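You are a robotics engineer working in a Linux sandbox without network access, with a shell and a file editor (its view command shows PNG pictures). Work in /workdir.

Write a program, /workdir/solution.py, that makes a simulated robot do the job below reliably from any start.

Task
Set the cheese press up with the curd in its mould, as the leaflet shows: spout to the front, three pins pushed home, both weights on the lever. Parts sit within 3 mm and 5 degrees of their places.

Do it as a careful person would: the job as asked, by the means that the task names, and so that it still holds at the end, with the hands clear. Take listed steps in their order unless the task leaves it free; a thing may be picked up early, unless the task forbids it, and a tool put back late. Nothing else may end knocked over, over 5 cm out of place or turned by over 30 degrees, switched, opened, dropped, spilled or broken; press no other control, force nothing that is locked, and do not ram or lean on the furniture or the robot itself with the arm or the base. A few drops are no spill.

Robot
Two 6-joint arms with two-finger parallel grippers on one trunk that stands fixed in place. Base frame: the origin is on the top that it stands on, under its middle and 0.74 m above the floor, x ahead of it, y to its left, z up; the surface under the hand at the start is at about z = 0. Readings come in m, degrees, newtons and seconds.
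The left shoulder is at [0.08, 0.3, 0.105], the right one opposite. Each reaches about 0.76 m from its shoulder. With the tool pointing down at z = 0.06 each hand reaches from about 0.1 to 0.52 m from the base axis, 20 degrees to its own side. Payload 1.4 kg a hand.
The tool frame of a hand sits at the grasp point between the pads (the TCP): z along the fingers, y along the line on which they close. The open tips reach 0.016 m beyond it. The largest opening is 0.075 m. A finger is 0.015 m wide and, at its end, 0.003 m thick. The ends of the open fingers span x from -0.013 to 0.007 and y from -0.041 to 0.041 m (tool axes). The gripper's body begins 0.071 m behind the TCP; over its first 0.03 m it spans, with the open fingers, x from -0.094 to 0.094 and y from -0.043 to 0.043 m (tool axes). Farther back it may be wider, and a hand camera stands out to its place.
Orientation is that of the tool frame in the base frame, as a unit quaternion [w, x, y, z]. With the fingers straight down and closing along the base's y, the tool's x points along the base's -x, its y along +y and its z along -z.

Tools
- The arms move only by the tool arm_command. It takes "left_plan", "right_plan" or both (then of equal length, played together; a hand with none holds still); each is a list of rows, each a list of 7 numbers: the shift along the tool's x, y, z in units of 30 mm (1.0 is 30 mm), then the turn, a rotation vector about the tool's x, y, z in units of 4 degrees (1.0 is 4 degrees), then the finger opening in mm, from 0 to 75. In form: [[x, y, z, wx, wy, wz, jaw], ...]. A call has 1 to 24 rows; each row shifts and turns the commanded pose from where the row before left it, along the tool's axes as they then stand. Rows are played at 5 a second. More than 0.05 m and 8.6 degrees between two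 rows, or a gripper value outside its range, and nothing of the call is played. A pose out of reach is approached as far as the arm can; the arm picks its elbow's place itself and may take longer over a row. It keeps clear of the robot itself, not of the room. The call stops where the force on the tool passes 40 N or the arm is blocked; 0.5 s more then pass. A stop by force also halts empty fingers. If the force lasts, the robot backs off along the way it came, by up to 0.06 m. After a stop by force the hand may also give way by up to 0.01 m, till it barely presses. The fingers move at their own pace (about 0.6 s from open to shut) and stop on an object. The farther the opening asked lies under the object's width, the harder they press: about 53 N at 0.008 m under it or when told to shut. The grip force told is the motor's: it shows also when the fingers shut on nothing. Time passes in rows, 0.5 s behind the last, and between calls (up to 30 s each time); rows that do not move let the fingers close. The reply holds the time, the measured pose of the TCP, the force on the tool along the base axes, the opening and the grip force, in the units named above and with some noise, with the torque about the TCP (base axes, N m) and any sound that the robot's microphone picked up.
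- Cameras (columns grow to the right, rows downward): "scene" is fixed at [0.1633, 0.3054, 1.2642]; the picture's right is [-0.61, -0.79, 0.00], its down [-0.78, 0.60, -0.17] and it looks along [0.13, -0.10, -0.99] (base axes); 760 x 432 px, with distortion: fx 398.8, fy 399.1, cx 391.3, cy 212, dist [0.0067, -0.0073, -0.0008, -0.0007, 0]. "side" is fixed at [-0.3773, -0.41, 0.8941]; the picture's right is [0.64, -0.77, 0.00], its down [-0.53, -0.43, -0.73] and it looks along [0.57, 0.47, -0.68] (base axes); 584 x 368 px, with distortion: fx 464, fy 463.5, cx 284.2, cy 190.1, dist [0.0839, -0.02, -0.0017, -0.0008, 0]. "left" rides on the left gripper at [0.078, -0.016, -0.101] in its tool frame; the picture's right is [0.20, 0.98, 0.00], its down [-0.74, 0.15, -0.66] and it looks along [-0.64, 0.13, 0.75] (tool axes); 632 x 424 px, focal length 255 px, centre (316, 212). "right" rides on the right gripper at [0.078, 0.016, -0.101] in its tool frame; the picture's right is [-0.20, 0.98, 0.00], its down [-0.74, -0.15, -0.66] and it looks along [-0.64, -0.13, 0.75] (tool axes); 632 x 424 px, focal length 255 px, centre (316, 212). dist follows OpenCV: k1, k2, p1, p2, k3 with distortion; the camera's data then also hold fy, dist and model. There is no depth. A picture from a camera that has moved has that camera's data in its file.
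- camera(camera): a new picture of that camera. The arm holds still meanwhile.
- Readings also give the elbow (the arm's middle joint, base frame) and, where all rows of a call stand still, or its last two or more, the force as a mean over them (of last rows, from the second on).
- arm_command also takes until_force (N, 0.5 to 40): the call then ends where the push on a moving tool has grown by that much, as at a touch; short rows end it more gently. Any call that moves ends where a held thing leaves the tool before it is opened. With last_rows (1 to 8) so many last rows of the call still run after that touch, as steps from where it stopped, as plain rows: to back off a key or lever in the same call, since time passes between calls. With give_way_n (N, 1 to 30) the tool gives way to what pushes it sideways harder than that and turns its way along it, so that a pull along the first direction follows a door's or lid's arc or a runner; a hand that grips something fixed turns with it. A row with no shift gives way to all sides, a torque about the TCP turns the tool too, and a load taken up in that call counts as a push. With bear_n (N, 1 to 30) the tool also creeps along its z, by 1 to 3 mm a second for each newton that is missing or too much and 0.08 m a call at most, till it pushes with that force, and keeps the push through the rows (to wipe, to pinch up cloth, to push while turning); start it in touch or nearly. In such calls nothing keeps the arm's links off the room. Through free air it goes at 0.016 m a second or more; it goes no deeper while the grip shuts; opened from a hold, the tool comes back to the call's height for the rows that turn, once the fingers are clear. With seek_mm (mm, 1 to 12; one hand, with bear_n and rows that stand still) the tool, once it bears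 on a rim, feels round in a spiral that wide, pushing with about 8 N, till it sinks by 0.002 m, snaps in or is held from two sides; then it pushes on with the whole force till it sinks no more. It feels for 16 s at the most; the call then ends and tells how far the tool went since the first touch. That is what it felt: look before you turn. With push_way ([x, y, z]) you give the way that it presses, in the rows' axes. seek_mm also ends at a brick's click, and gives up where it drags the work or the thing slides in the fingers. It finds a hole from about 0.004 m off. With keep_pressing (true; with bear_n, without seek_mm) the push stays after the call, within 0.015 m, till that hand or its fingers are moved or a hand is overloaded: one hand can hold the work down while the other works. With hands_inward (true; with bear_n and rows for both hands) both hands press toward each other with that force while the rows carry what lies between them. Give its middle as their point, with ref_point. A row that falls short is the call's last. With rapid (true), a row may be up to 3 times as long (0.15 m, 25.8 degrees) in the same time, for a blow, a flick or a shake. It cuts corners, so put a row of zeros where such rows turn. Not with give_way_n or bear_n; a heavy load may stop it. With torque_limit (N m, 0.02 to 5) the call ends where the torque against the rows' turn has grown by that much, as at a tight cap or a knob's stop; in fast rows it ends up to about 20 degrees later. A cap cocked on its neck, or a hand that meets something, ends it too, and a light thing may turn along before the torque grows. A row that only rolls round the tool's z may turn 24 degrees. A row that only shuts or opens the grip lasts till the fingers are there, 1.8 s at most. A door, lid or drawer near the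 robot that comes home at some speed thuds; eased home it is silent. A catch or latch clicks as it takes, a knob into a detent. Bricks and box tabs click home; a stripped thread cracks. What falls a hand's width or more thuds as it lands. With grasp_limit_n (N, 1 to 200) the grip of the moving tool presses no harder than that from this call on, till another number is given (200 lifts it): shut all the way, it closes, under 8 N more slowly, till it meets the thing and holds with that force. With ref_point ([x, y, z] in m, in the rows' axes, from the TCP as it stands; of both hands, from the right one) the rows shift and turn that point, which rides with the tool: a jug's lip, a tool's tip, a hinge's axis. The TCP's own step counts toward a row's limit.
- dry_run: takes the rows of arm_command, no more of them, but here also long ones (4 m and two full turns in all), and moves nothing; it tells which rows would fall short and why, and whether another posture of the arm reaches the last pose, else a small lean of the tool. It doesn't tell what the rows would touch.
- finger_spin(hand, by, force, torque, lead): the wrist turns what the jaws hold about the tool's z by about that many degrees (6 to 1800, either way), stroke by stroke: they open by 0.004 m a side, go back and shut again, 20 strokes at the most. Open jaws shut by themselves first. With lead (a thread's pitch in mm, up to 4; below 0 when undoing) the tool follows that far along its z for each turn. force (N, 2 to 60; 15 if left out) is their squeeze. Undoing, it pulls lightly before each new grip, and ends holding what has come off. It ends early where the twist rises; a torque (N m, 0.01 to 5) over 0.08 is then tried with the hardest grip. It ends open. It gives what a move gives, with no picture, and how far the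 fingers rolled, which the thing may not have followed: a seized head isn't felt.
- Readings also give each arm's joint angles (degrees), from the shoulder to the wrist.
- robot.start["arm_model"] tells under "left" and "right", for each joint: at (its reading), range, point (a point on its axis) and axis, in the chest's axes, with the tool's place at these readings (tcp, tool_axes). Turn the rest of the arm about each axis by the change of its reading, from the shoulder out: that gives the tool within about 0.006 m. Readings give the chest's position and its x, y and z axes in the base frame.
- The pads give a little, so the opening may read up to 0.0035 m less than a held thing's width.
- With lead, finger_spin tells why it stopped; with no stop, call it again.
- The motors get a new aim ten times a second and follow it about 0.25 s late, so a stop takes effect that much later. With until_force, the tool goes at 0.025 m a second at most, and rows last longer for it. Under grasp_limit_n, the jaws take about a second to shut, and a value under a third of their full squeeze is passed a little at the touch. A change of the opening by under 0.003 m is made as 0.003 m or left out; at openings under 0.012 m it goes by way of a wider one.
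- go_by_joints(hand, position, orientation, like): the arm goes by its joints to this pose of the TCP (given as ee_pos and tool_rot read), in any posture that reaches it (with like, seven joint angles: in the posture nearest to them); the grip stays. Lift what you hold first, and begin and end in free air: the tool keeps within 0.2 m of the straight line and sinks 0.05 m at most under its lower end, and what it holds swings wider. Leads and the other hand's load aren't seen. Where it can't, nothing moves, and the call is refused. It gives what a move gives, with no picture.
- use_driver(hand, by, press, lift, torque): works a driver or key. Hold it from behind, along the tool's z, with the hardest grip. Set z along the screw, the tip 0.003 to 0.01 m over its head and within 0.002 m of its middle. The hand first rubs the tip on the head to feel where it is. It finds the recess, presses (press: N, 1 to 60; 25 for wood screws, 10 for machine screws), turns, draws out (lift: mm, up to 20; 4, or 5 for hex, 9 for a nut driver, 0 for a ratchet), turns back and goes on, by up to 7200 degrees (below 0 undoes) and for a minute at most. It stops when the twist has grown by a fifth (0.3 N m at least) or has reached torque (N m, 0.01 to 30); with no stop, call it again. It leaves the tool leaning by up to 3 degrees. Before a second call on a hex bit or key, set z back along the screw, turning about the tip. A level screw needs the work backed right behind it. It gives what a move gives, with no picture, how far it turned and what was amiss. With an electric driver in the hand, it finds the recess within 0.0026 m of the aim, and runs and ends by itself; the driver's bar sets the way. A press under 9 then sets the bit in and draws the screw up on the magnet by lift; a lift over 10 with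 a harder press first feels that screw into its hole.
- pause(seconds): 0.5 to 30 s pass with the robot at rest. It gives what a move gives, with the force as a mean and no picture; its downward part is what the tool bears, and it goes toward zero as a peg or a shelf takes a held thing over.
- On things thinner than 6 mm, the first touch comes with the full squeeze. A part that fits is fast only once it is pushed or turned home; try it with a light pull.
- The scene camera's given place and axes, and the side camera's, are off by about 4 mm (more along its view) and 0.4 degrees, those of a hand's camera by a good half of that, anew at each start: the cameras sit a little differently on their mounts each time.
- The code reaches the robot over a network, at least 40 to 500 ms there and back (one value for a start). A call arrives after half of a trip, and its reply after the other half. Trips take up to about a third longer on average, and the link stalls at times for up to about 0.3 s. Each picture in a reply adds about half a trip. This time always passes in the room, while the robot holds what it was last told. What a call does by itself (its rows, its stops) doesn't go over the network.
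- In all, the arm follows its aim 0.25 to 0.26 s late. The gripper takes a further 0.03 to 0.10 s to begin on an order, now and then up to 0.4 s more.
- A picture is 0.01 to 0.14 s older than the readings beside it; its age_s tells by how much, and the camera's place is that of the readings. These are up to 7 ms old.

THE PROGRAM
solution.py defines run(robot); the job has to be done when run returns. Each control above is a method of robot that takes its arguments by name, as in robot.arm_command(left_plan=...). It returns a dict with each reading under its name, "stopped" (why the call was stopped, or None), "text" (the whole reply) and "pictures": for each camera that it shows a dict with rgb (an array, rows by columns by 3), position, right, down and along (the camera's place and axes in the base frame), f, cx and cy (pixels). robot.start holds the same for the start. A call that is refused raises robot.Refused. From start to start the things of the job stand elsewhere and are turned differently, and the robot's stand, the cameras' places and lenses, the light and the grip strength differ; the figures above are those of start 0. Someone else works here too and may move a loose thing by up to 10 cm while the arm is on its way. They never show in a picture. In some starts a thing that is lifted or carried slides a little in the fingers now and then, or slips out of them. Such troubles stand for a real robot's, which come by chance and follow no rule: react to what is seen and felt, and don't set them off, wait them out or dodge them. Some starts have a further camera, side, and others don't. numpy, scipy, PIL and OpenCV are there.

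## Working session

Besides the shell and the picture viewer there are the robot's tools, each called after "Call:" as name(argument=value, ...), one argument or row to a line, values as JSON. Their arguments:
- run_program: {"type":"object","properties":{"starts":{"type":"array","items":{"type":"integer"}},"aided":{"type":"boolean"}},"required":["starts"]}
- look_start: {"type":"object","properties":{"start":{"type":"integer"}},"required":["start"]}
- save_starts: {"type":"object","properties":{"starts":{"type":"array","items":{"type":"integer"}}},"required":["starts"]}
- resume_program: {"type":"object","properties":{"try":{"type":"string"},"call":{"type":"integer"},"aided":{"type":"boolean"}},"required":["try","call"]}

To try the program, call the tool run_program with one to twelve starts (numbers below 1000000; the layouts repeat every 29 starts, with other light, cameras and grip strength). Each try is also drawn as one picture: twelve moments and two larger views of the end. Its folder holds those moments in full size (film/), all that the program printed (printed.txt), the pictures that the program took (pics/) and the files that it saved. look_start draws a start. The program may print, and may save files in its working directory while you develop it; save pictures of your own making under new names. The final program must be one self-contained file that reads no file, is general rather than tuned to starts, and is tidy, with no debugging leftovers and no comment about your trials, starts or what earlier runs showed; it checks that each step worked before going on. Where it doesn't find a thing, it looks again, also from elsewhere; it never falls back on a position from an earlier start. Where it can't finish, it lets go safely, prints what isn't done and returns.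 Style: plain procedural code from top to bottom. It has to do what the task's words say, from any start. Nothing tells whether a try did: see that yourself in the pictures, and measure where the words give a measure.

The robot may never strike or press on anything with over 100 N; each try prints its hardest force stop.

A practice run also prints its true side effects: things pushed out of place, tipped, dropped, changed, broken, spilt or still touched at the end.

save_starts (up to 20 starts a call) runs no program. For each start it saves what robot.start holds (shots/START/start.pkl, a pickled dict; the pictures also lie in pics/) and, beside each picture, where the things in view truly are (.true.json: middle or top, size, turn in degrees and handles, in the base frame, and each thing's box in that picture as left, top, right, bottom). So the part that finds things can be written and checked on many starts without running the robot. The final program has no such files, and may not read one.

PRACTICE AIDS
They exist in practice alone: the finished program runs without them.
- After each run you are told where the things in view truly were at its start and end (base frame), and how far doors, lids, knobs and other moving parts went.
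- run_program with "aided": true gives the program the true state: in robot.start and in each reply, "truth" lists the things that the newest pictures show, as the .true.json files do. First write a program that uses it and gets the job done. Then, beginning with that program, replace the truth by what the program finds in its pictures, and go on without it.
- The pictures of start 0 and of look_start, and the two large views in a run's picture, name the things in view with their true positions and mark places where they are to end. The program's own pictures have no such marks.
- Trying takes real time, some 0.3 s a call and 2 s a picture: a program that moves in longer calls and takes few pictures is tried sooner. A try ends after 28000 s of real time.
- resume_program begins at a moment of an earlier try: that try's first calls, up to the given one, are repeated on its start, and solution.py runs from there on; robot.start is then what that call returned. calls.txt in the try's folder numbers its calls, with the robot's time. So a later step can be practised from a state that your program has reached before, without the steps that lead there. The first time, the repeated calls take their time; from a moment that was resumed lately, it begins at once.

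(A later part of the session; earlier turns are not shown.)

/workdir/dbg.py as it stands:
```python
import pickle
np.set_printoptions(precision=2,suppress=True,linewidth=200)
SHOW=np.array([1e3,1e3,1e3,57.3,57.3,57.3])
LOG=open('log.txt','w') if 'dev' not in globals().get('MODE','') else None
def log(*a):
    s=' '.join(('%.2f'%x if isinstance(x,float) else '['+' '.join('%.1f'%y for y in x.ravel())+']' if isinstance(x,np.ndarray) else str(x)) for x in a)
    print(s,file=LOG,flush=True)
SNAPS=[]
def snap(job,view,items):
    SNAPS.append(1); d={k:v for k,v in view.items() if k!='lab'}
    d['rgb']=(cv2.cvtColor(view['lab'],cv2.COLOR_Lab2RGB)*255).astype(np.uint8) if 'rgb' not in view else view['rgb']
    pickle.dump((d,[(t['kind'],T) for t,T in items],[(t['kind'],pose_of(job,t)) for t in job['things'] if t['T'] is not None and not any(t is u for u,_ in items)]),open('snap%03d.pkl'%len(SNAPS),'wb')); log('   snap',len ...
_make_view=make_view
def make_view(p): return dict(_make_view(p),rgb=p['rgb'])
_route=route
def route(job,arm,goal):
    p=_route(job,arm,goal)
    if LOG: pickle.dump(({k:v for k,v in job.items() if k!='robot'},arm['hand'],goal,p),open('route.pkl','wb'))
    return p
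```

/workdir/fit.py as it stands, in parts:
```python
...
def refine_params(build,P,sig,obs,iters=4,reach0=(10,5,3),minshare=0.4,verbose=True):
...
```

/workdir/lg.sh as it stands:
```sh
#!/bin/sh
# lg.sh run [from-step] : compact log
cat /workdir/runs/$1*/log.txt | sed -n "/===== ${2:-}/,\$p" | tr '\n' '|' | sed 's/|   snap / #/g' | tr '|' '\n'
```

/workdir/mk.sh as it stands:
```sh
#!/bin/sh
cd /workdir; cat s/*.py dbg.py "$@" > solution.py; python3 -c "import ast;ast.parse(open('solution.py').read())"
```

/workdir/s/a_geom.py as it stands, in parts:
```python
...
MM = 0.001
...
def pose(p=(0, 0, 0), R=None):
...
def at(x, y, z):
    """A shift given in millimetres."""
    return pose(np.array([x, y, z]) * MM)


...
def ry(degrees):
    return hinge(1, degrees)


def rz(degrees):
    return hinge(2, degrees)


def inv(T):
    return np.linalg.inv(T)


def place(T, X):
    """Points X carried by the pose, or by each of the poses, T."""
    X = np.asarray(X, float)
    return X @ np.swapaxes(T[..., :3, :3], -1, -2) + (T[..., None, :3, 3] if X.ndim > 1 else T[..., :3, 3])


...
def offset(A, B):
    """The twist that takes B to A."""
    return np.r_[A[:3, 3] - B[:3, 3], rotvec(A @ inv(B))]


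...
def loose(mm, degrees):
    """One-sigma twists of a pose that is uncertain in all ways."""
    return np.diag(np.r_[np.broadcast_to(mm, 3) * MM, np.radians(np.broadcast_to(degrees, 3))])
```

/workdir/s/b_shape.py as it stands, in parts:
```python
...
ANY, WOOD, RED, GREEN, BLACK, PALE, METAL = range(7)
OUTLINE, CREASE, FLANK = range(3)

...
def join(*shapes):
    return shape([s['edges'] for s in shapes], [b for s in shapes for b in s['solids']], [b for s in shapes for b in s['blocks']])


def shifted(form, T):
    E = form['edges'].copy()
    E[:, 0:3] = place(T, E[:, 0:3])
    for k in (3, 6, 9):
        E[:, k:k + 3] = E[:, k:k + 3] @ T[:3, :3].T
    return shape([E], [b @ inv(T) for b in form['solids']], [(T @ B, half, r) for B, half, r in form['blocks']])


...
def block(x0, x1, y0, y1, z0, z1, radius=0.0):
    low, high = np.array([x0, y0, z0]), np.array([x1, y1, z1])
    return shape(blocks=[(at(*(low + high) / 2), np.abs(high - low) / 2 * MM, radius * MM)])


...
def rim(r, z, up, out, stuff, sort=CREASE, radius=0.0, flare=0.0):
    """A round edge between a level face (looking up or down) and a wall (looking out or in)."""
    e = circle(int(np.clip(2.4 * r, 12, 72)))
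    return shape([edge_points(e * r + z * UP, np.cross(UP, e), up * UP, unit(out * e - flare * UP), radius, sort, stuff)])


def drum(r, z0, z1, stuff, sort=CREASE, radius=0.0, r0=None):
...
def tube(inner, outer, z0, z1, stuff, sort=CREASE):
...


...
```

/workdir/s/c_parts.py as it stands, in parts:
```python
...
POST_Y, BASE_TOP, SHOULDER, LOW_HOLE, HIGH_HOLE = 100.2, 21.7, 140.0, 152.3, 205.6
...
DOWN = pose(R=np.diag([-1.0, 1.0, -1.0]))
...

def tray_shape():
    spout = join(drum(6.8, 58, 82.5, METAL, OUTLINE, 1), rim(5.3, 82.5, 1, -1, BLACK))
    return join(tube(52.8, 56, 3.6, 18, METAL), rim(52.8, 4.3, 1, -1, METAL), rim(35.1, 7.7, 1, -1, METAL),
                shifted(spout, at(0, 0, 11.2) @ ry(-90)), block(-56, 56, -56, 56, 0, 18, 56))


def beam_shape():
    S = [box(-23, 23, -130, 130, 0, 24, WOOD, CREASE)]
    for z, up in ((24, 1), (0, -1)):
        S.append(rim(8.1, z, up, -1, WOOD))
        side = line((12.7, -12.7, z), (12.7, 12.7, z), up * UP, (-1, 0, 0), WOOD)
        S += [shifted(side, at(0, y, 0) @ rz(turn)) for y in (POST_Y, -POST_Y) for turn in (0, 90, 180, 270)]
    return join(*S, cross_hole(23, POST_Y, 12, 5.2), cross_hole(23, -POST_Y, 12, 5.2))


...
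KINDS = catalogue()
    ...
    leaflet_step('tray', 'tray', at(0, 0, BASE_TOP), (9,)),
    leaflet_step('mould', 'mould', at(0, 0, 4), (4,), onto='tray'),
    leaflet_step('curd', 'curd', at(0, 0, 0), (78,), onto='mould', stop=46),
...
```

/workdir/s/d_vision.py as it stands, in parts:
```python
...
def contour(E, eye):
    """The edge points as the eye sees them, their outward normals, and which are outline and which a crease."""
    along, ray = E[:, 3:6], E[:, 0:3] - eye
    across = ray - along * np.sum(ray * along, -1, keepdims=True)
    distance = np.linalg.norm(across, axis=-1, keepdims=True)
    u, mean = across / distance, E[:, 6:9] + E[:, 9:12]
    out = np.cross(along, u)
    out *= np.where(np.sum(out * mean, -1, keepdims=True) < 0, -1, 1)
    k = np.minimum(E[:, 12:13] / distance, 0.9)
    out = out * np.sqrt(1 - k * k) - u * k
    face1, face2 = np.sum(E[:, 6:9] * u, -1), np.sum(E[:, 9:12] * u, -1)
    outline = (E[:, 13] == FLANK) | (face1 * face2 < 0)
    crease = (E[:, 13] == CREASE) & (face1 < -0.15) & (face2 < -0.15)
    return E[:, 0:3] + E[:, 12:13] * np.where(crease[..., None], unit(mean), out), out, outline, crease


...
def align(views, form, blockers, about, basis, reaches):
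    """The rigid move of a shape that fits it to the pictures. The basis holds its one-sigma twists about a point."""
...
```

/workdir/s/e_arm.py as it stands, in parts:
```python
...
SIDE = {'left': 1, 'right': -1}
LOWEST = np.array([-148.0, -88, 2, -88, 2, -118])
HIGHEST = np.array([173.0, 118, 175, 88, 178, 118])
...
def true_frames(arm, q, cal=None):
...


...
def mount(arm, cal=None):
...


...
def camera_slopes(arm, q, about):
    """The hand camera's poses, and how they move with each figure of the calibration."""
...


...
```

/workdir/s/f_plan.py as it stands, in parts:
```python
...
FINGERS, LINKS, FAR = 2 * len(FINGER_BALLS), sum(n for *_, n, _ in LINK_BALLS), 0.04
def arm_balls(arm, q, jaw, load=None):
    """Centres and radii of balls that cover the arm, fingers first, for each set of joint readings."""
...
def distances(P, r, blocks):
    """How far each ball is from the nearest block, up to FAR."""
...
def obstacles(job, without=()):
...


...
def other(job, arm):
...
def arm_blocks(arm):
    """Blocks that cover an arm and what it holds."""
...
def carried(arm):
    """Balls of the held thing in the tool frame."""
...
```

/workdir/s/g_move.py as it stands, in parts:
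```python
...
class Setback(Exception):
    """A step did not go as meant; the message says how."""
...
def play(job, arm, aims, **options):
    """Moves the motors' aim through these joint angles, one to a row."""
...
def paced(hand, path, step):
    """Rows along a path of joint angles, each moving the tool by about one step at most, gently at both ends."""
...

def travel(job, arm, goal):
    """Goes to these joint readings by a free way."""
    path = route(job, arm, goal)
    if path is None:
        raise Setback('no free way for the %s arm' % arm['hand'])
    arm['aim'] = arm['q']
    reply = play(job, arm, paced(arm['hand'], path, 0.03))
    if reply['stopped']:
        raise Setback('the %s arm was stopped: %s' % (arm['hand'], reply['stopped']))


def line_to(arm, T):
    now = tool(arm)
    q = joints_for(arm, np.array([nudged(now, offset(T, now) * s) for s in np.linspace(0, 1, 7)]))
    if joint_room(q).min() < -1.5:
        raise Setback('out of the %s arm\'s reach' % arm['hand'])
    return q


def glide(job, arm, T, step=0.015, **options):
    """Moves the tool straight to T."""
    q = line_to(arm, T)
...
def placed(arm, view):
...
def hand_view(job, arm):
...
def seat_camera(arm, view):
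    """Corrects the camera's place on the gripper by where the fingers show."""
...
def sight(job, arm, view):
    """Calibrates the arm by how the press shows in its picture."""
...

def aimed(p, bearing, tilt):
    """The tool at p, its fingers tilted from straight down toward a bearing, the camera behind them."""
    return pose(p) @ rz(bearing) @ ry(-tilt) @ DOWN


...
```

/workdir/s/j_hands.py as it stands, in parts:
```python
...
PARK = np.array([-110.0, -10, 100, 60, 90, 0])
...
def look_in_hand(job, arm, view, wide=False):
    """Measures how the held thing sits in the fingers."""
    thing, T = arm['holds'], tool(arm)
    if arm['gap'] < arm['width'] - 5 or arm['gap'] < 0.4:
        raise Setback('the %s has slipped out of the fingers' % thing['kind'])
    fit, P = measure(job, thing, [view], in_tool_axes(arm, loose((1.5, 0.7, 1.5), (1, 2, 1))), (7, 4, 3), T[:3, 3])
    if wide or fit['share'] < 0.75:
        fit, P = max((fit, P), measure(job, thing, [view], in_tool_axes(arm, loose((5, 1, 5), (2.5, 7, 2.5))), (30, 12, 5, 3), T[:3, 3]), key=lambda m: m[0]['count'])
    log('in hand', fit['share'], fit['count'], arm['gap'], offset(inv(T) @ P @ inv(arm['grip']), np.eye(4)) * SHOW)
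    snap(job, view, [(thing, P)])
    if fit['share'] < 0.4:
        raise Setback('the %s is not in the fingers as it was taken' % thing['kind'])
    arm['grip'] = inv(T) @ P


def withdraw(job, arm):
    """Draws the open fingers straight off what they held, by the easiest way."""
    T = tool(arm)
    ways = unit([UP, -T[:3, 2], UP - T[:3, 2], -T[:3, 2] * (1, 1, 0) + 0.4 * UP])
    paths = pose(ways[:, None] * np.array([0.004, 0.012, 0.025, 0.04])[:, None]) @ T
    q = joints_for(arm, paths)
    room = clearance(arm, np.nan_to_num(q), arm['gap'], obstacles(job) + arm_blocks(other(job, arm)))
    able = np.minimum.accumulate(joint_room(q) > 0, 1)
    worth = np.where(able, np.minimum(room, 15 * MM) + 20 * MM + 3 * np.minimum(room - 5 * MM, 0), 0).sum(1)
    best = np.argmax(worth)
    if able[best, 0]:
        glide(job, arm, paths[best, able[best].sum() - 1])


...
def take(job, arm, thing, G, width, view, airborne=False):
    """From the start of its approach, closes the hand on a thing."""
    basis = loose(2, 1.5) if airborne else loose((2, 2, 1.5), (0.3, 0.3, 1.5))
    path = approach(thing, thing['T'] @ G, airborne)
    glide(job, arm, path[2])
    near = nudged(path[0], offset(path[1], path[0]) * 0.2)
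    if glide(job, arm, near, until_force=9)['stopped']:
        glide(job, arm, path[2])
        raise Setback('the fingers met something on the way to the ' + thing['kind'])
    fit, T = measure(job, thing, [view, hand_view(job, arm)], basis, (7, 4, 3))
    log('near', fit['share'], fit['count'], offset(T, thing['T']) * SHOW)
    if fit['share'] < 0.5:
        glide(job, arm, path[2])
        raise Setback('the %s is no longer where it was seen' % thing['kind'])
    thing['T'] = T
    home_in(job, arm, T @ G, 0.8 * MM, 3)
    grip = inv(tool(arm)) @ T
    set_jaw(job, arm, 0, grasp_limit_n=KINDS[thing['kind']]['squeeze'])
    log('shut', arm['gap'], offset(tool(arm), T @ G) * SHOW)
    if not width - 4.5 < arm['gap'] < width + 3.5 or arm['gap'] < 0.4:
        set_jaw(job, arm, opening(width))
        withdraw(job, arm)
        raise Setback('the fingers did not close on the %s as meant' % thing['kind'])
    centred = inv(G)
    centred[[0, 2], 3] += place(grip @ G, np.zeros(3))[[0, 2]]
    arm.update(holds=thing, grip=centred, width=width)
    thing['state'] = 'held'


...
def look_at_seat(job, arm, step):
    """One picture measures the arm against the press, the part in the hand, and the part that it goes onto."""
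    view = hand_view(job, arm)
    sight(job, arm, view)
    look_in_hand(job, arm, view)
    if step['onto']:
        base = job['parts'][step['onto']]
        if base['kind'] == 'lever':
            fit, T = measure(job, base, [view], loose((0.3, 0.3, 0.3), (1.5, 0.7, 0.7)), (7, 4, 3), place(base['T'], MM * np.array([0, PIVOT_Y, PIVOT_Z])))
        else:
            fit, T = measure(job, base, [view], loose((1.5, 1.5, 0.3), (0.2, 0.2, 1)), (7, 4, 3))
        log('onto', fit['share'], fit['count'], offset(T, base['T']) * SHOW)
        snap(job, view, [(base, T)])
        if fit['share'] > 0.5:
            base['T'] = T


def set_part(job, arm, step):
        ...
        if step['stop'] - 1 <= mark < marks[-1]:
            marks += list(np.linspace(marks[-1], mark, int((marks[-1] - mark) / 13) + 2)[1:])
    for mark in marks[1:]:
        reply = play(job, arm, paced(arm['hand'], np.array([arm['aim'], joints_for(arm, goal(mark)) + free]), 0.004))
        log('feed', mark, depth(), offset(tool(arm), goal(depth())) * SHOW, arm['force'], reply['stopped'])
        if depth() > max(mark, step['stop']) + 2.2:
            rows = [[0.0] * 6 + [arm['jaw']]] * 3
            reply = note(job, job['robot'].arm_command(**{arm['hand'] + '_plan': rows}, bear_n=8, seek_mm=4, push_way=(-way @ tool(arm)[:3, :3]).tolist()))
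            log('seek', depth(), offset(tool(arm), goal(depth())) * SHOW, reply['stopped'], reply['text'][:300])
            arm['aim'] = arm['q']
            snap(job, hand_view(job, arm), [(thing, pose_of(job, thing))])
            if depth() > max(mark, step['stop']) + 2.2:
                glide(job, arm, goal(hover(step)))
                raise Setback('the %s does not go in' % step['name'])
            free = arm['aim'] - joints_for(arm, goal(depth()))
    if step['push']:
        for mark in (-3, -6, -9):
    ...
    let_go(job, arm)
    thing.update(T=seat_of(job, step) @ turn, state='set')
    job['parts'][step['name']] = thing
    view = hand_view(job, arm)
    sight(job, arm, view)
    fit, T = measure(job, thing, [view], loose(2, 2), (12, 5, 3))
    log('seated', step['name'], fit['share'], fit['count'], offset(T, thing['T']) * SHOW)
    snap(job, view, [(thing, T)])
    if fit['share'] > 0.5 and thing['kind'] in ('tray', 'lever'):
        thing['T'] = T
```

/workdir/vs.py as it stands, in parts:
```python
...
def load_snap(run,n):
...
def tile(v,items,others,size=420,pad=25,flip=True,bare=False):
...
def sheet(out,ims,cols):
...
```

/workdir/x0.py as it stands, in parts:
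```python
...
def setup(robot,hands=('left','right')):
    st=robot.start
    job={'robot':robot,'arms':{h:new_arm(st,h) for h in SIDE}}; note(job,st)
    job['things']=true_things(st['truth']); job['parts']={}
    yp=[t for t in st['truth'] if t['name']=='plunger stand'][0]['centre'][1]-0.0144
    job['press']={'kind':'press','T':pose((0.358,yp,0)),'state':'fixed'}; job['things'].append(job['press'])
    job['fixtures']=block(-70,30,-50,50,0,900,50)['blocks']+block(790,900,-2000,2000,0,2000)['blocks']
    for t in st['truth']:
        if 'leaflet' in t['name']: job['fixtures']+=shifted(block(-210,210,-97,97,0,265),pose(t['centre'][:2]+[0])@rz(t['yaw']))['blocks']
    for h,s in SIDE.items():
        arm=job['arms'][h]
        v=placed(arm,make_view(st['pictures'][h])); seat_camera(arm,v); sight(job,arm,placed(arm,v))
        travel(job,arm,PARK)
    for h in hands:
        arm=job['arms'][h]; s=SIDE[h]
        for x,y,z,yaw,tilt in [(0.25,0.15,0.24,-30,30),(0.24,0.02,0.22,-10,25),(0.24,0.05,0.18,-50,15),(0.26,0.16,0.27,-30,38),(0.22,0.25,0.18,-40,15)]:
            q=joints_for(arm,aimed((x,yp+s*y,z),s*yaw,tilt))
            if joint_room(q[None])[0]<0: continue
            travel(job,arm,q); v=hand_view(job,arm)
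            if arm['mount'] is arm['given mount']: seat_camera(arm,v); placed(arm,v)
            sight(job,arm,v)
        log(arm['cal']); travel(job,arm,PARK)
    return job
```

View /workdir/v/a.png

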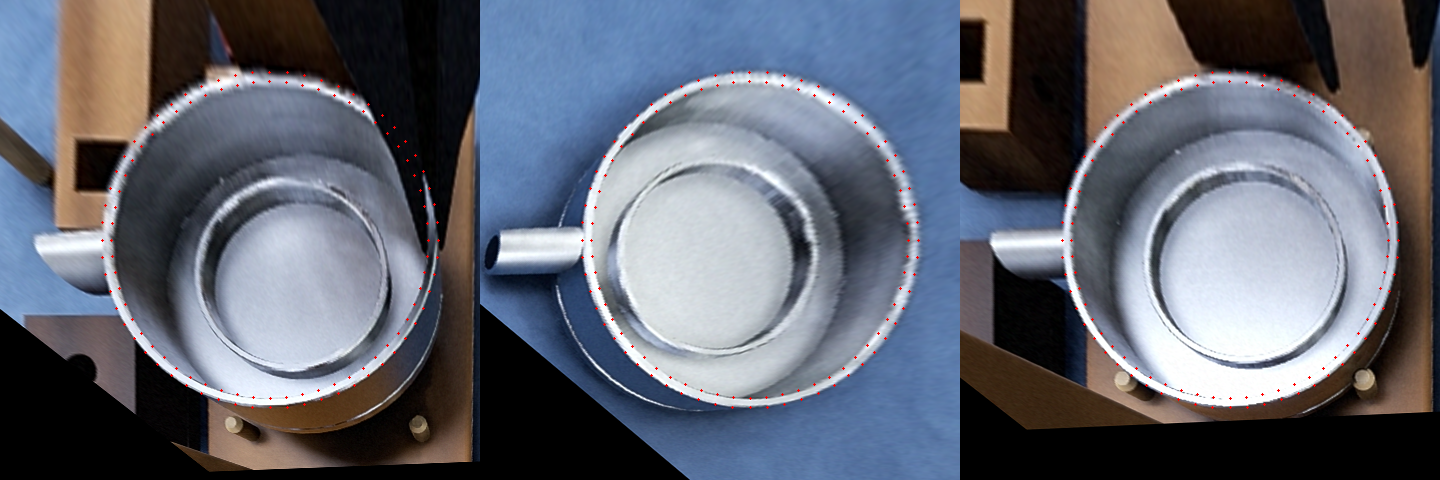

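```bash
cd /workdir; export OMP_NUM_THREADS=1; python3 - <<'EOF'
p='s/b_shape.py'; t=open(p).read(); t=t.replace("OUTLINE, CREASE, FLANK = range(3)","OUTLINE, CREASE, NOOK, FLANK = range(4)"); open(p,'w').write(t)
p='s/d_vision.py'; t=open(p).read()
t=t.replace("outline = (E[:, 13] == FLANK) | (face1 * face2 < 0)\n    crease = (E[:, 13] == CREASE) & (face1","outline = (E[:, 13] == FLANK) | ((E[:, 13] != NOOK) & (face1 * face2 < 0))\n    crease = np.isin(E[:, 13], (CREASE, NOOK)) & (face1"); open(p,'w').write(t)
EOF
cat > g7.py <<'EOF'
exec(open('vs.py').read().split("if __name__")[0]); exec(open('fit.py').read())
def build(p,a):
    spout=join(drum(p['rs'],58,p['ls'],METAL,OUTLINE,1),rim(p['rb'],p['ls'],1,-1,BLACK))
    return join(tube(p['ri'],p['ro'],p['z0'],p['h'],METAL),rim(p['ri'],p['zf'],1,-1,METAL,NOOK),rim(p['r1'],p['zf'],1,-1,METAL,NOOK),rim(p['r1'],p['zr'],1,-1,METAL,NOOK),rim(p['r2'],p['zr'],1,1,METAL,NOOK),shifted(spout,at(0,0,p['zs'])@ry(-90)))
obs=[]
for run in('009','011'):
  for n in (1,2,3,5):
    v,it,ot=load_snap(run,n); T=it[0][1]@(rz(6) if (n,run)==(5,'009') else np.eye(4))
    obs.append(dict(views=[v],T=T,basis=loose((3,3,2),(0.5,0.5,3)) if n in(1,5) else loose(3,2)))
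P=dict(ro=56,ri=53.5,z0=4,h=18,zf=4,r1=34,r2=36,zr=8,rs=6.7,ls=82,rb=5.3,zs=11)
P=refine_params(build,P,{n:(0.05 if n in('ro','h') else 1.0) for n in P},obs,6,(12,5,3),0.3)
KINDS['tray']['shape']=build(P,0); print([round(float(o['share']),2) for o in obs],[ (offset(o['fit'],o['T'])*SHOW).round(1).tolist() for o in obs])
sheet('v/a.png',[tile(o['views'][0],[('tray',o['fit'])],[],450,10) for o in (obs[0],obs[6],obs[7])],3)
EOF
python3 g7.py
```

```text
0 share 0.75 used 8 / 8 rms 0.66
1 share 0.78 used 8 / 8 rms 0.61
2 share 0.86 used 8 / 8 rms 0.38
3 share 0.88 used 8 / 8 rms 0.37
4 share 0.88 used 8 / 8 rms 0.36
5 share 0.88 used 8 / 8 rms 0.35
{'ro': '56.00+-0.05', 'ri': '52.92+-0.06', 'z0': '3.93+-0.08', 'h': '18.00+-0.05', 'zf': '4.58+-0.08', 'r1': '33.99+-0.06', 'r2': '36.07+-0.07', 'zr': '8.63+-0.08', 'rs': '6.84+-0.06', 'ls': '82.15+-0.13', 'rb': '6.09+-0.25', 'zs': '10.00+-0.12'}
[0.92, 0.82, 0.8, 0.91, 0.89, 0.89, 0.88, 0.85] [[0.1, -0.0, -0.1, -0.0, 0.1, 0.5], [-0.4, -0.3, -0.3, 0.1, -1.8, 1.8], [0.3, 0.0, -0.3, -0.8, -1.5, -1.6], [0.1, -0.0, -0.1, 0.0, 0.1, 0.7], [0.1, -0.8, -0.5, -0.0, -0.0, 0.4], [-0.0, -0.0, -0.1, 0.1, 0.0, 1.2], [-0.2, -0.1, -0.3, 0.1, 0.0, 1.3], [-0.0, -0.1, -0.1, 0.1, 0.1, 1.1]]
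```

View /workdir/v/a.png

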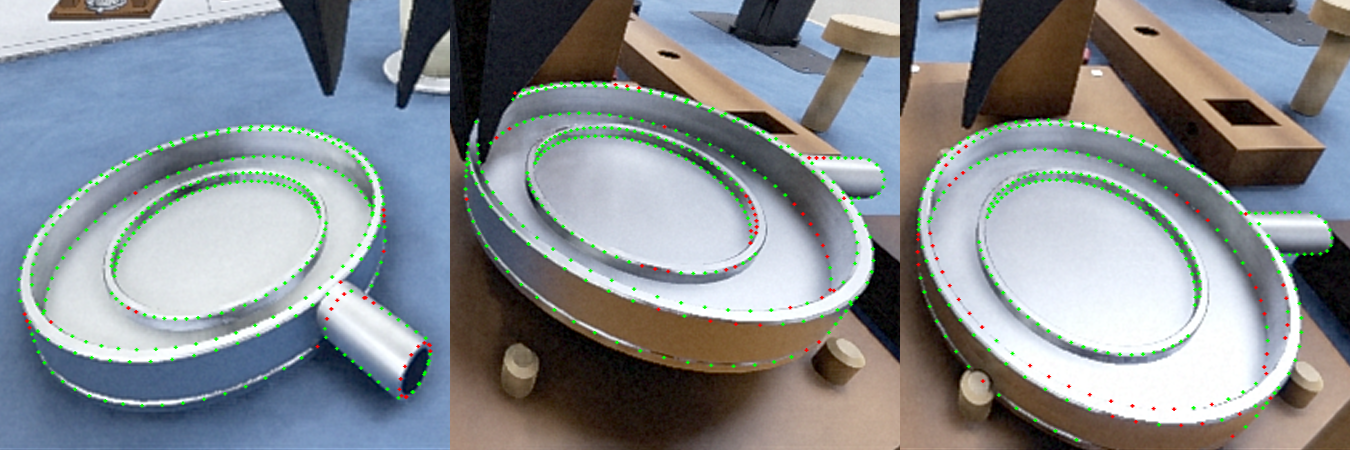

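```bash
cd /workdir; export OMP_NUM_THREADS=1; python3 - <<'EOF'
p='s/c_parts.py'; t=open(p).read()
a=t.index('def tray_shape'); b=t.index('def beam_shape')
t=t[:a]+'''def tray_shape():
    spout = join(drum(6.8, 58, 82, METAL, OUTLINE, 1), rim(5.8, 82, 1, -1, BLACK))
    inside = [rim(r, z, 1, out, METAL, NOOK) for r, z, out in ((52.9, 4.5, -1), (34, 4.5, -1), (34, 8.6, -1), (36.1, 8.6, 1))]
    return join(tube(52.9, 56, 3.9, 18, METAL), *inside, shifted(spout, at(0, 0, 10) @ ry(-90)), block(-56, 56, -56, 56, 0, 18, 56))


'''+t[b:]
t=t.replace("at(0, 0, 4), (4,), onto='tray'","at(0, 0, 4.2), (4.5,), onto='tray'")
open(p,'w').write(t)
EOF
./mk.sh x0.py x1.py
```

```text
(no output)
```

Call:
run_program(
  starts=[8],
  aided=true,
)

```text
start 8: the program ran to its end; ended at 191 s after 99 calls; force stops 0; side effects: none; picture: runs/012_start8/film.png
truly, at the start (base frame, m): steel whey tray middle [0.252, 0.386, 0.009], turned -68.0 degrees; white cheese mould middle [0.167, 0.142, 0.039], turned -60.0 degrees; fresh curd middle [0.353, 0.233, 0.035], turned -77.0 degrees; green follower middle [0.532, 0.005, 0.017], turned 110.0 degrees; oak cross beam middle [0.245, -0.167, 0.012], turned -88.0 degrees; red press pin middle [0.329, -0.159, 0.008], turned -111.0 degrees; red press pin middle [0.355, -0.231, 0.008], turned -70.0 degrees; red press pin middle [0.337, -0.293, 0.008], turned -98.0 degrees; beech plunger middle [0.165, -0.104, 0.037], turned -118.0 degrees; ash lever middle [0.448, -0.316, 0.028], turned -87.0 degrees; iron press weight middle [0.204, -0.368, 0.009], turned -102.0 degrees; iron press weight middle [0.294, -0.43, 0.009], turned -133.0 degrees; curd stand middle [0.353, 0.233, 0.003], turned -77.0 degrees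; cheese press leaflet middle [0.658, 0.382, 0.133], turned -89.0 degrees; plunger stand middle [0.233, 0.035, 0.013], turned -90.0 degrees
truly, at the end (base frame, m): steel whey tray middle [0.345, 0.02, 0.031], turned -90.0 degrees; white cheese mould middle [0.358, 0.02, 0.065], turned -75.0 degrees; fresh curd middle [0.354, 0.235, 0.035], turned -76.0 degrees; green follower middle [0.532, 0.005, 0.017], turned 110.0 degrees; oak cross beam middle [0.245, -0.167, 0.012], turned -88.0 degrees; red press pin middle [0.329, -0.159, 0.008], turned -111.0 degrees; red press pin middle [0.355, -0.231, 0.008], turned -70.0 degrees; red press pin middle [0.337, -0.293, 0.008], turned -98.0 degrees; beech plunger middle [0.165, -0.104, 0.037], turned -118.0 degrees; ash lever middle [0.448, -0.316, 0.028], turned -87.0 degrees; iron press weight middle [0.204, -0.368, 0.009], turned -102.0 degrees; iron press weight middle [0.294, -0.43, 0.009], turned -133.0 degrees; curd stand middle [0.353, 0.233, 0.003], turned -77.0 degrees; plunger stand middle [0.233, 0.035, 0.013], turned -90.0 degrees; cheese press leaflet middle [0.658, 0.382, 0.133], turned -89.0 degrees
SETBACK the fingers did not close on the curd as meant
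```

```bash
cd /workdir; ./lg.sh 012 mould; export OMP_NUM_THREADS=1; python3 vs.py v/a.png 012 400 3 9 12 13; cat runs/011_start8/solution.py > solution.py; python3 - <<'EOF'
t=open('/workdir/solution.py').read()
t+='''
_route=route
def route(job,arm,goal):
    p=_route(job,arm,goal)
    pickle.dump(({k:v for k,v in job.items() if k!='robot'},arm['hand'],goal,p),open('route.pkl','wb'))
    return p
'''
open('/workdir/solution.py','w').write(t)
EOF
```

```text
===== mould
grip mould right 1.00 False 25.00 [-3.3 -3.3 62.0]
found 0.96 185 [-1.3 -0.6 0.5 0.0 0.0 0.0] #6
near 0.67 260 [-0.0 -0.1 0.1 0.0 0.0 0.0]
shut 65.40 [-0.6 0.5 0.8 -0.1 0.2 -0.2]
in hand 0.93 181 65.40 [-0.7 -0.1 0.8 0.3 -0.2 -0.1] #7
sight right 0.83 130 4.83 [-1.8 -0.1 -0.2 -0.2 0.3 -0.0]
in hand 0.75 145 65.40 [0.2 -0.0 0.1 -0.0 -0.1 0.0] #8
onto 0.65 139 [0.9 1.5 0.1 0.1 0.0 0.2] #9
sight right 0.84 132 3.51 [0.3 -0.3 -0.0 -0.1 0.1 -0.1]
in hand 0.74 143 65.40 [0.0 -0.0 -0.1 0.0 -0.1 -0.0] #10
onto 0.62 135 [0.1 0.2 -0.0 0.1 0.0 0.1] #11
entry [0.9 1.3 0.4 0.1 -0.2 0.0]
feed 0.50 3.96 [1.9 3.7 -0.2 1.0 -0.7 0.1] [0.5 1.7 8.4] None
seek 2.90 [3.4 3.3 0.1 -0.7 2.1 -0.4] None time: 159.6
left_ee_pos: [-0.0395, 0.5841, 0.1982]
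left_tool_rot: [-0.148, 0.789, -0.556, -0.214]
left_contact_force: [-0.4, -0.2, -0.5]
left_mean force: [0.01, -0.02, 0.05]
left_ft_torque: [0.04, -0.01, -0.04]
left_finger_gap: 0.0183
left_finger_force: 0.0
left_joint angles: [-109.1, -10.0, 0.0, 99 #12
feed -1.00 2.11 [3.5 3.0 0.1 -0.7 2.1 -0.4] [-1.6 -2.2 11.9] None
sight right 0.77 138 3.48 [0.7 -0.8 -0.0 0.1 0.0 -0.0]
seated mould 0.90 173 [-0.5 -2.0 2.4 -0.2 -0.7 0.0] #13
===== curd
grip curd left 1.00 False 20.00 [-3.3 1.9 53.3]
found 0.98 99 [0.2 1.8 -1.4 0.1 -0.0 -0.0] #14
near 0.87 176 [-0.2 0.4 0.5 0.1 -0.1 -0.0]
shut 52.70 [0.9 -0.4 -0.0 -0.0 -0.4 0.1]
SETBACK the fingers did not close on the curd as meant
```

View /workdir/v/a.png

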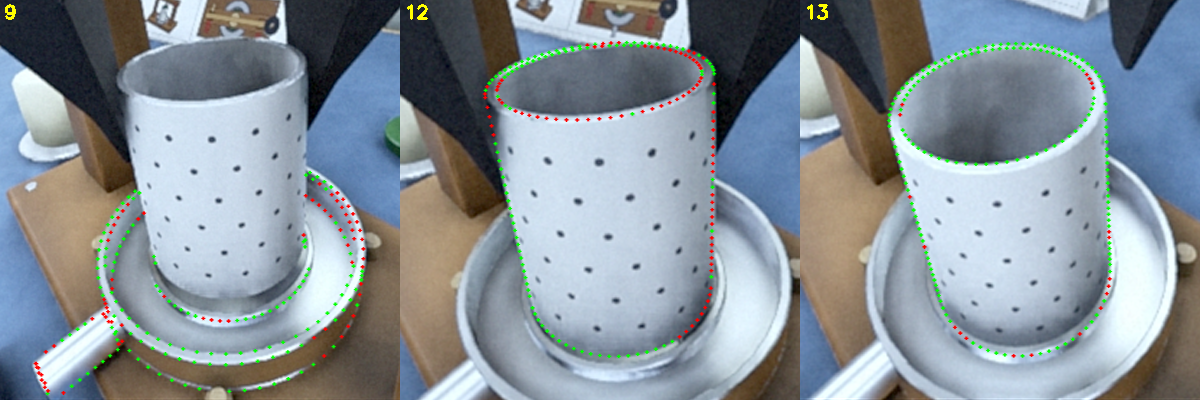

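Call:
run_program(
  starts=[8],
  aided=true,
)

```text
start 8: the program ran to its end; ended at 151 s after 72 calls; force stops 1, the hardest at 44 N; side effects: press mould is still touched; picture: runs/013_start8/film.png
truly, at the start (base frame, m): steel whey tray middle [0.252, 0.386, 0.009], turned -68.0 degrees; white cheese mould middle [0.167, 0.142, 0.039], turned -60.0 degrees; fresh curd middle [0.353, 0.233, 0.035], turned -77.0 degrees; green follower middle [0.532, 0.005, 0.017], turned 110.0 degrees; oak cross beam middle [0.245, -0.167, 0.012], turned -88.0 degrees; red press pin middle [0.329, -0.159, 0.008], turned -111.0 degrees; red press pin middle [0.355, -0.231, 0.008], turned -70.0 degrees; red press pin middle [0.337, -0.293, 0.008], turned -98.0 degrees; beech plunger middle [0.165, -0.104, 0.037], turned -118.0 degrees; ash lever middle [0.448, -0.316, 0.028], turned -87.0 degrees; iron press weight middle [0.204, -0.368, 0.009], turned -102.0 degrees; iron press weight middle [0.294, -0.43, 0.009], turned -133.0 degrees; curd stand middle [0.353, 0.233, 0.003], turned -77.0 degrees; cheese press leaflet middle [0.658, 0.382, 0.133], turned -89.0 degrees; plunger stand middle [0.233, 0.035, 0.013], turned -90.0 degrees
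truly, at the end (base frame, m): steel whey tray middle [0.346, 0.02, 0.031], turned -89.0 degrees; white cheese mould middle [0.268, 0.066, 0.098], turned -54.0 degrees; fresh curd middle [0.353, 0.233, 0.035], turned -77.0 degrees; green follower middle [0.532, 0.005, 0.017], turned 110.0 degrees; oak cross beam middle [0.245, -0.167, 0.012], turned -88.0 degrees; red press pin middle [0.329, -0.159, 0.008], turned -111.0 degrees; red press pin middle [0.355, -0.231, 0.008], turned -70.0 degrees; red press pin middle [0.337, -0.293, 0.008], turned -98.0 degrees; beech plunger middle [0.165, -0.104, 0.037], turned -118.0 degrees; ash lever middle [0.448, -0.316, 0.028], turned -87.0 degrees; iron press weight middle [0.204, -0.368, 0.009], turned -102.0 degrees; iron press weight middle [0.294, -0.43, 0.009], turned -133.0 degrees; plunger stand middle [0.233, 0.035, 0.013], turned -90.0 degrees; curd stand middle [0.353, 0.233, 0.003], turned -77.0 degrees
SETBACK the right arm was stopped: stopped in row 10 (right hand): the force on the tool passed its limit at 44 N (the readings are from after the stop); the commanded pose is now the measured one
```

```bash
cd /workdir; export OMP_NUM_THREADS=1; cat > t6.py <<'EOF'
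exec(open('vs.py').read().split("if __name__")[0])
job,hand,goal,path=pickle.load(open('runs/013_start8/route.pkl','rb')); arm=job['arms'][hand]; print(path.round())
rows=paced(hand,path,0.03); P,r=arm_balls(arm,rows,arm['gap'],carried(arm)); d=distances(P,r,obstacles(job)); 
for i in range(len(rows)): j=d[i].argmin(); print(i+1,rows[i].round(),j,len(r),(P[i,j]*1e3).round(),r[j],round(d[i,j]*1e3,1))
ims=[]
for n in (3,4,5,8,10,13):
    v,it,ot=load_snap('012',n); T=[T for k,T in ot if k=='press'][0]; bl=[p for k,T2 in ot+it if k!='press' for p in shifted(KINDS[k]['shape'],T2)['solids']]
    f=align([v],shifted(KINDS['press']['shape'],T),bl,place(T,[0,0,0.03]),loose(5,1.5),(20,8,4,3)); print(n,round(f['share'],2),f['count'],offset(f['move']@T@at(0,0,30),T@at(0,0,30))*SHOW,np.sqrt(np.diag(inv(f['info'])))*(5,5,5,1.5,1.5,1.5),[(T2[:3,3]*1e3).round(1) for k,T2 in ot+it if k=='tray'])
    if n in(4,10): ims.append(tile(v,[('press',f['move']@T)],[o for o in ot+it if o[0]!='press'],620))
sheet('v/a.png',ims,2)
EOF
python3 t6.py
```

```text
[[78. 24. 79. 46. 89.  6.]
 [78. 23. 79. 46. 89.  5.]
 [56. 16. 86. 45. 83. -4.]
 [56. 16. 86. 45. 83. -4.]
 [47. 19. 87. 43. 83. -9.]
 [47. 19. 87. 43. 83. -9.]]
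1 [77. 23. 79. 46. 89.  5.] 0 138 [142. 143.  90.] 0.0015 40.0
2 [74. 22. 81. 46. 88.  4.] 0 138 [165. 134.  93.] 0.0015 40.0
3 [70. 21. 82. 46. 87.  2.] 88 138 [215.  96.  62.] 0.0138 35.0
4 [66. 20. 83. 46. 86.  1.] 88 138 [236.  84.  64.] 0.0138 29.8
5 [63. 19. 84. 45. 85. -1.] 67 138 [324. 106. 205.] 0.011 10.8
6 [59. 17. 85. 45. 84. -2.] 67 138 [345.  88. 207.] 0.011 10.1
7 [56. 16. 86. 45. 83. -4.] 92 138 [311.  38.  70.] 0.0138 16.5
8 [52. 18. 87. 44. 83. -6.] 92 138 [331.  25.  62.] 0.0138 8.7
9 [49. 19. 87. 44. 83. -7.] 92 138 [351.  11.  54.] 0.0138 0.8
10 [48. 19. 87. 43. 83. -8.] 92 138 [360.   3.  50.] 0.0138 -3.1
11 [47. 19. 87. 43. 83. -9.] 120 138 [370.  38.  48.] 0.0138 -4.8
3 0.5 79 [ 0.37  5.57  3.58  0.15 -0.69  0.17] [0.1  0.23 0.34 0.17 0.15 0.07] [array([357.7,  21.1,  39.1])]
4 0.58 88 [-0.08  0.06  0.5  -0.08 -0.54 -0.03] [0.11 0.1  0.21 0.1  0.14 0.08] [array([356.8,  17.8,  31.8])]
5 0.67 117 [ 0.01  0.79  0.42 -0.1  -0.26  0.08] [0.12 0.25 0.29 0.13 0.13 0.08] [array([357.3,  19.5,  20.1])]
8 0.83 131 [-0.24 -0.19  0.11 -0.06  0.07 -0.08] [0.17 0.17 0.16 0.05 0.1  0.09] [array([357.3,  19.5,  20.1])]
10 0.84 132 [-0.14 -0.16  0.01 -0.06  0.07 -0.07] [0.15 0.15 0.13 0.04 0.1  0.08] [array([358.2,  21. ,  20.2])]
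13 0.77 137 [-0.04 -0.07  0.01 -0.    0.07 -0.03] [0.17 0.13 0.16 0.04 0.08 0.07] [array([358.3,  21.3,  20.2])]
```

View /workdir/v/a.png

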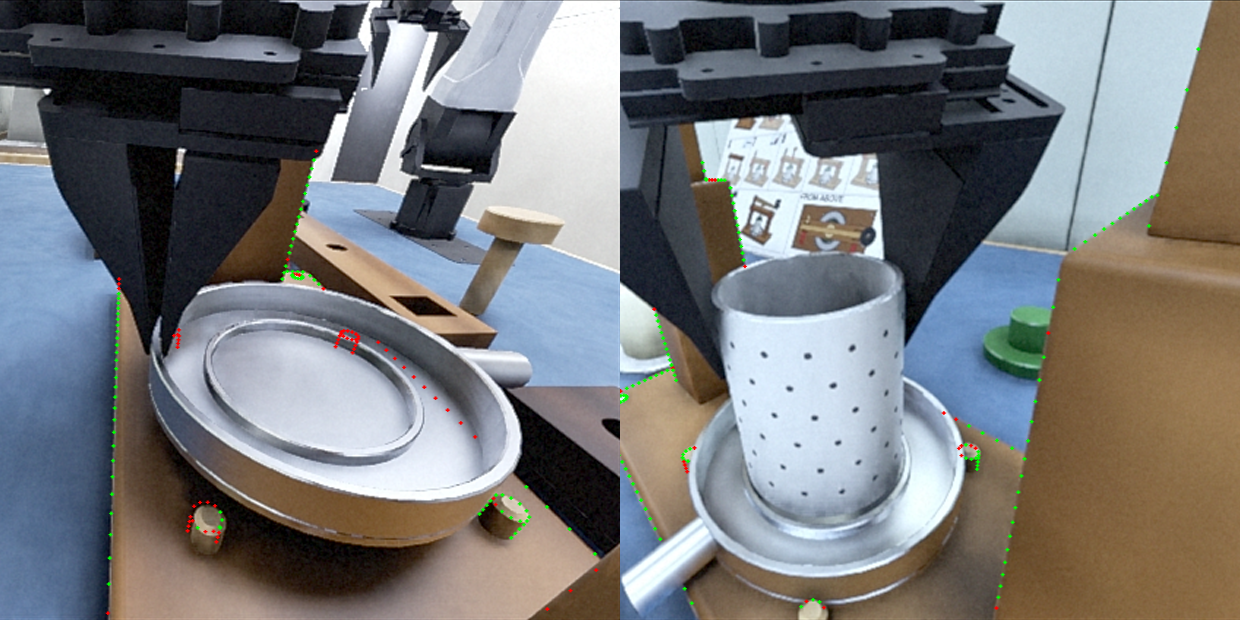

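```bash
cd /workdir; export OMP_NUM_THREADS=1; cat > ed.py <<'EOF'
def sub(p,old,new,n=1):
    p='/workdir/'+p; t=open(p).read(); assert t.count(old)>=1,(p,old[:60]); assert n==0 or t.count(old)==n,(p,t.count(old),old[:60]); open(p,'w').write(t.replace(old,new))
def func(p,name,new):
    import re
    p='/workdir/'+p; t=open(p).read(); a=t.index('def '+name+'('); m=re.search(r'\n\n\n(?=\S)|\n\n*\Z',t[a:]); open(p,'w').write(t[:a]+new.strip('\n')+t[a+m.start():])
EOF
python3 - <<'EOF'
from ed import *
func('s/f_plan.py','clearance','''
def ball_gaps(arm, q, jaw, blocks, load=None):
    """How far each ball of the arm is from the blocks, the table and its own shoulder. The fingertips are given some grace."""
    P, r = arm_balls(arm, q, jaw, load)
    y = 300 * SIDE[arm['hand']]
    d = np.minimum(distances(P, r, blocks), P[..., 2] - r)
    d[..., :-LINKS] = np.minimum(d[..., :-LINKS], distances(P[..., :-LINKS, :], r[:-LINKS], block(0, 120, y - 60, y + 60, 0, 165, 60)['blocks']))
    return d + np.maximum(9 * MM - 1.4 * r, 0) * (np.arange(len(r)) < FINGERS)


def clearance(arm, q, jaw, blocks, load=None):
    return ball_gaps(arm, q, jaw, blocks, load).min(-1)
''')
func('s/f_plan.py','route','''
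def surroundings(job, arm):
    """The arm's opening, what it has to keep clear of, and its load."""
    return arm['gap'] if arm['holds'] else max(arm['gap'], arm['jaw']), obstacles(job) + arm_blocks(other(job, arm)), carried(arm)


def route(job, arm, goal, margin):
    """Joint readings that lead to the goal with this margin, or None. Only what is tight at an end may be tight near that end."""
    around, ends = surroundings(job, arm), np.array([arm['q'], goal])
    at_ends = ball_gaps(arm, ends, *around)
    steepest = max(np.cos(np.radians(115)), true_frames(arm, ends)[6][:, 2, 2].max())

    def free(a, b):
        """How many of the steps from a to b are free, as a share."""
        q = np.linspace(a, b, int(np.abs((b - a) * (1, 1, 1, 0.6, 0.6, 0.6)).max() / 1.5) + 2)
        away = np.abs((q[:, None] - ends) * (1, 1, 1, 0.6, 0.6, 0.3)).max(2)[..., None]
        needed = np.minimum((np.minimum(at_ends, 0.6 * margin) - 2 * MM + 0.04 * margin * away).min(1), margin)
        good = (ball_gaps(arm, q, *around) >= needed).all(1) & (true_frames(arm, q)[6][:, 2, 2] <= steepest + 0.05)
        return 1.0 if good.all() else max(np.argmin(good) - 2, 0) / len(q)

    rng = np.random.default_rng(1)
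    trees = [[[ends[0]]], [[ends[1]]]]
    path = list(ends) if free(*ends) == 1 else None
    for i in range(250):
        if path:
            break
        spread = rng.uniform(0.1, 1) * min(15 + i, 45)
        aim = ends[0] + np.clip(rng.uniform(-0.3, 1.3), 0, 1) * (ends[1] - ends[0]) + spread * (rng.normal(size=6) * 0.7 - (0, 0.5, 0.2, 0, 0, 0))
        aim = np.clip(aim, LOWEST + (4, 4, 35, 4, 25, 4), HIGHEST - 4)
        grown = []
        for tree in trees[::1 if i % 2 else -1]:
            branch = min(tree, key=lambda b: np.abs(b[-1] - aim).sum())
            share = free(branch[-1], aim)
            if share > 0:
                aim = branch[-1] + share * (aim - branch[-1])
                tree.append(branch + [aim])
                grown.append(share)
        if len(grown) == 2 and grown[1] == 1:
            path = trees[0][-1] + trees[1][-1][-2::-1]
    if path is None:
        return None
    for _ in range(25 if len(path) > 2 else 0):
        i, j = np.sort(rng.integers(0, len(path) - 1, 2))
        a, b = (path[k] + rng.uniform() * (path[k + 1] - path[k]) for k in (i, j))
        if i < j and free(a, b) == 1:
            path = path[:i + 1] + [a, b] + path[j + 1:]
    return np.array(path)
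''')
func('s/g_move.py','travel','''
def travel(job, arm, goal):
    """Goes to these joint readings by a free way. Tight stretches are taken slowly and in pieces, each from the readings."""
    for margin in (28 * MM, 20 * MM, 13 * MM):
        path = route(job, arm, goal, margin)
        if path is not None:
            break
    else:
        raise Setback('no free way for the %s arm' % arm['hand'])
    rows = paced(arm['hand'], path, 0.012)
    tight = clearance(arm, rows, *surroundings(job, arm)) < 21 * MM
    log('travel', arm['hand'], margin * 1e3, len(path), len(rows), tight.sum())
    while len(rows):
        n = 4 if tight[:3].any() else np.argmax(np.r_[tight, True, True][1:]) + 1
        n = len(rows) if len(rows) < n + 3 else n
        arm['aim'] = arm['q']
        reply = play(job, arm, paced(arm['hand'], np.vstack([arm['q'], rows[:n]]), 0.014 if tight[:3].any() else 0.03))
        if reply['stopped']:
            raise Setback('the %s arm was stopped: %s' % (arm['hand'], reply['stopped']))
        rows, tight = rows[n:], tight[n:]
''')
sub('s/g_move.py','''def aimed(p, bearing, tilt):
    """The tool at p, its fingers tilted from straight down toward a bearing, the camera behind them."""
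    return pose(p) @ rz(bearing) @ ry(-tilt) @ DOWN
''','''def viewpoints(job, arm, spots, nearest, farthest, seed):
    """Joint readings, well above the table, from which the hand's camera has most of these spots in view."""
    q = np.random.default_rng(seed).uniform((-100, -30, 45, -20, 50, -100), (110, 70, 150, 84, 130, 100), (40000, 6))
    camera = true_frames(arm, q)[6] @ mount(arm)
    Y = np.einsum('nmi,nij->nmj', spots - camera[:, None, :3, 3], camera[:, :3, :3])
    shown = (np.abs(Y[..., 0]) < 1.1 * Y[..., 2]) & (Y[..., 1] > -0.78 * Y[..., 2]) & (Y[..., 1] < 0.15 * Y[..., 2])
    distance = np.linalg.norm(Y.mean(1), axis=1)
    worth = shown.mean(1) * (distance > nearest) * (distance < farthest) * (camera[:, 2, 2] < -0.35)
    q = q[np.argsort(-worth)[:min(np.sum(worth > 0.85 * worth.max()), 400)]]
    above = block(-2000, 2000, -2000, 2000, 0, 70)['blocks']
    return q[clearance(arm, q, 75, obstacles(job) + arm_blocks(other(job, arm)) + above) > 35 * MM]


def calibrate(job, arm):
    """Sights the press from several sides, each time from where the arm is least sure of itself."""
    press = job['press']['T']
    spots = place(press, MM * np.array([(x, y, 20) for x in (-67, 67) for y in (-120, 0, 120)] + [(0, y, z) for y in (POST_Y, -POST_Y) for z in (80, 150)]))
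    q, sights = viewpoints(job, arm, spots, 0.17, 0.33, 0), 0
    for _ in range(min(len(q), 12)):
        J = camera_slopes(arm, q, np.tile(place(press, (0, 0, 0.1)), (len(q), 1)))[1] / np.diag(loose(0.7, 0.15))[:, None]
        gain = np.linalg.slogdet(np.eye(6) + J @ arm['spread'] @ np.swapaxes(J, 1, 2))[1]
        best = np.argmax(gain * (sights > 0) - np.abs(q - arm['q']).max(1) / 150)
        travel(job, arm, q[best])
        q = np.delete(q, best, 0)
        view = hand_view(job, arm)
        if arm['mount'] is arm['given mount'] and seat_camera(arm, view):
            placed(arm, view)
        sights += sight(job, arm, view)
        if sights == 7:
            break
    if sights < 3:
        raise Setback('the %s hand does not make out the press' % arm['hand'])
''')
sub('s/c_parts.py',"block(-56, 56, -56, 56, 0, 18, 56))","dict(drum(56, 0, 3.9, METAL), edges=np.zeros((0, 15))), block(-56, 56, -56, 56, 0, 18, 56))")
sub('s/j_hands.py',"if not width - 4.5 < arm['gap'] < width + 3.5 or","if not width - 4.5 - 4 * (thing['kind'] == 'curd') < arm['gap'] < width + 3.5 or")
sub('s/j_hands.py',"grip=centred, width=width)","grip=centred, width=width, shut=arm['gap'])")
sub('s/j_hands.py',"arm['gap'] < arm['width'] - 5 or","arm['gap'] < arm['shut'] - 4 or")
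sub('s/j_hands.py',"loose((1.5, 1.5, 0.3), (0.2, 0.2, 1))","loose((1.5, 1.5, 0.2), (0.1, 0.1, 1))")
sub('s/j_hands.py',"""    if fit['share'] > 0.5 and thing['kind'] in ('tray', 'lever'):
        thing['T'] = T""","""    if fit['share'] > 0.5 and thing['kind'] == 'lever':
        thing['T'] = T""")
sub('s/j_hands.py',", reply['stopped'], reply['text'][:300])",", reply['stopped'], reply['text'].split('right_elbow')[-1][-250:])")
t=open('x0.py').read(); a=t.index("    for h in hands:"); open('x0.py','w').write(t[:a]+"""    for h in hands:
        arm=job['arms'][h]; calibrate(job,arm); log(arm['cal']); travel(job,arm,PARK)
    return job
""")
sub('dbg.py',"def route(job,arm,goal):\n    p=_route(job,arm,goal)","def route(job,arm,goal,m):\n    p=_route(job,arm,goal,m)")
EOF
cat > t6.py <<'EOF'
exec(open('dev.py').read())
job,hand,goal,path=pickle.load(open('runs/013_start8/route.pkl','rb')); arm=job['arms'][hand]
for m in(.028,.02,.013):
    t0=time.time(); p=route(job,arm,goal,m); print(m,time.time()-t0,None if p is None else (clearance(arm,paced(hand,p,0.03),arm['gap'],obstacles(job))*1e3).round())
for yp in(.22,.02,-.28):
  job['press']['T'][1,3]=yp; press=job['press']['T']
  spots = place(press, MM * np.array([(x, y, 20) for x in (-67, 67) for y in (-120, 0, 120)] + [(0, y, z) for y in (POST_Y, -POST_Y) for z in (80, 150)]))
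  for h in SIDE:
    other(job,job['arms'][h])['q']=PARK; t0=time.time(); q=viewpoints(job,job['arms'][h],spots,.17,.33,0); print(yp,h,len(q),q.min(0).round(),q.max(0).round(),round(time.time()-t0,1))
EOF
python3 t6.py; ./mk.sh x0.py x1.py
```

```text
0.028 0.13330888748168945 [40. 40. 40. 39. 35. 37. 40. 40. 40. 40. 27. 26. 21. 19.]
0.02 0.1472773551940918 [40. 40. 40. 40. 32. 38. 40. 40. 40. 40. 31. 23. 21. 19.]
0.013 0.09692978858947754 [40. 40. 40. 35. 16. 14. 18. 19. 17. 18. 19.]
0.22 left 14 [-27. -29.  83.  65.  54. -39.] [ 57.  -2. 119.  82. 127.  69.] 0.2
0.22 right 11 [ 41.   1.  50.  -6.  57. -94.] [ 84.  28. 114.  72. 123. 100.] 0.2
0.02 left 15 [  2. -20.  73.  44.  61. -30.] [ 68.  15. 116.  79. 109.  81.] 0.2
0.02 right 19 [ 11. -21.  61.  36.  58. -66.] [ 71.  31. 121.  81. 125.  81.] 0.2
-0.28 left 5 [ 56.   5.  48.  -8.  74. -94.] [ 76.  35. 120.  63. 113.  86.] 0.2
-0.28 right 18 [-40. -29.  71.  65.  59. -85.] [ 58.  18. 119.  83. 119.  72.] 0.2
```

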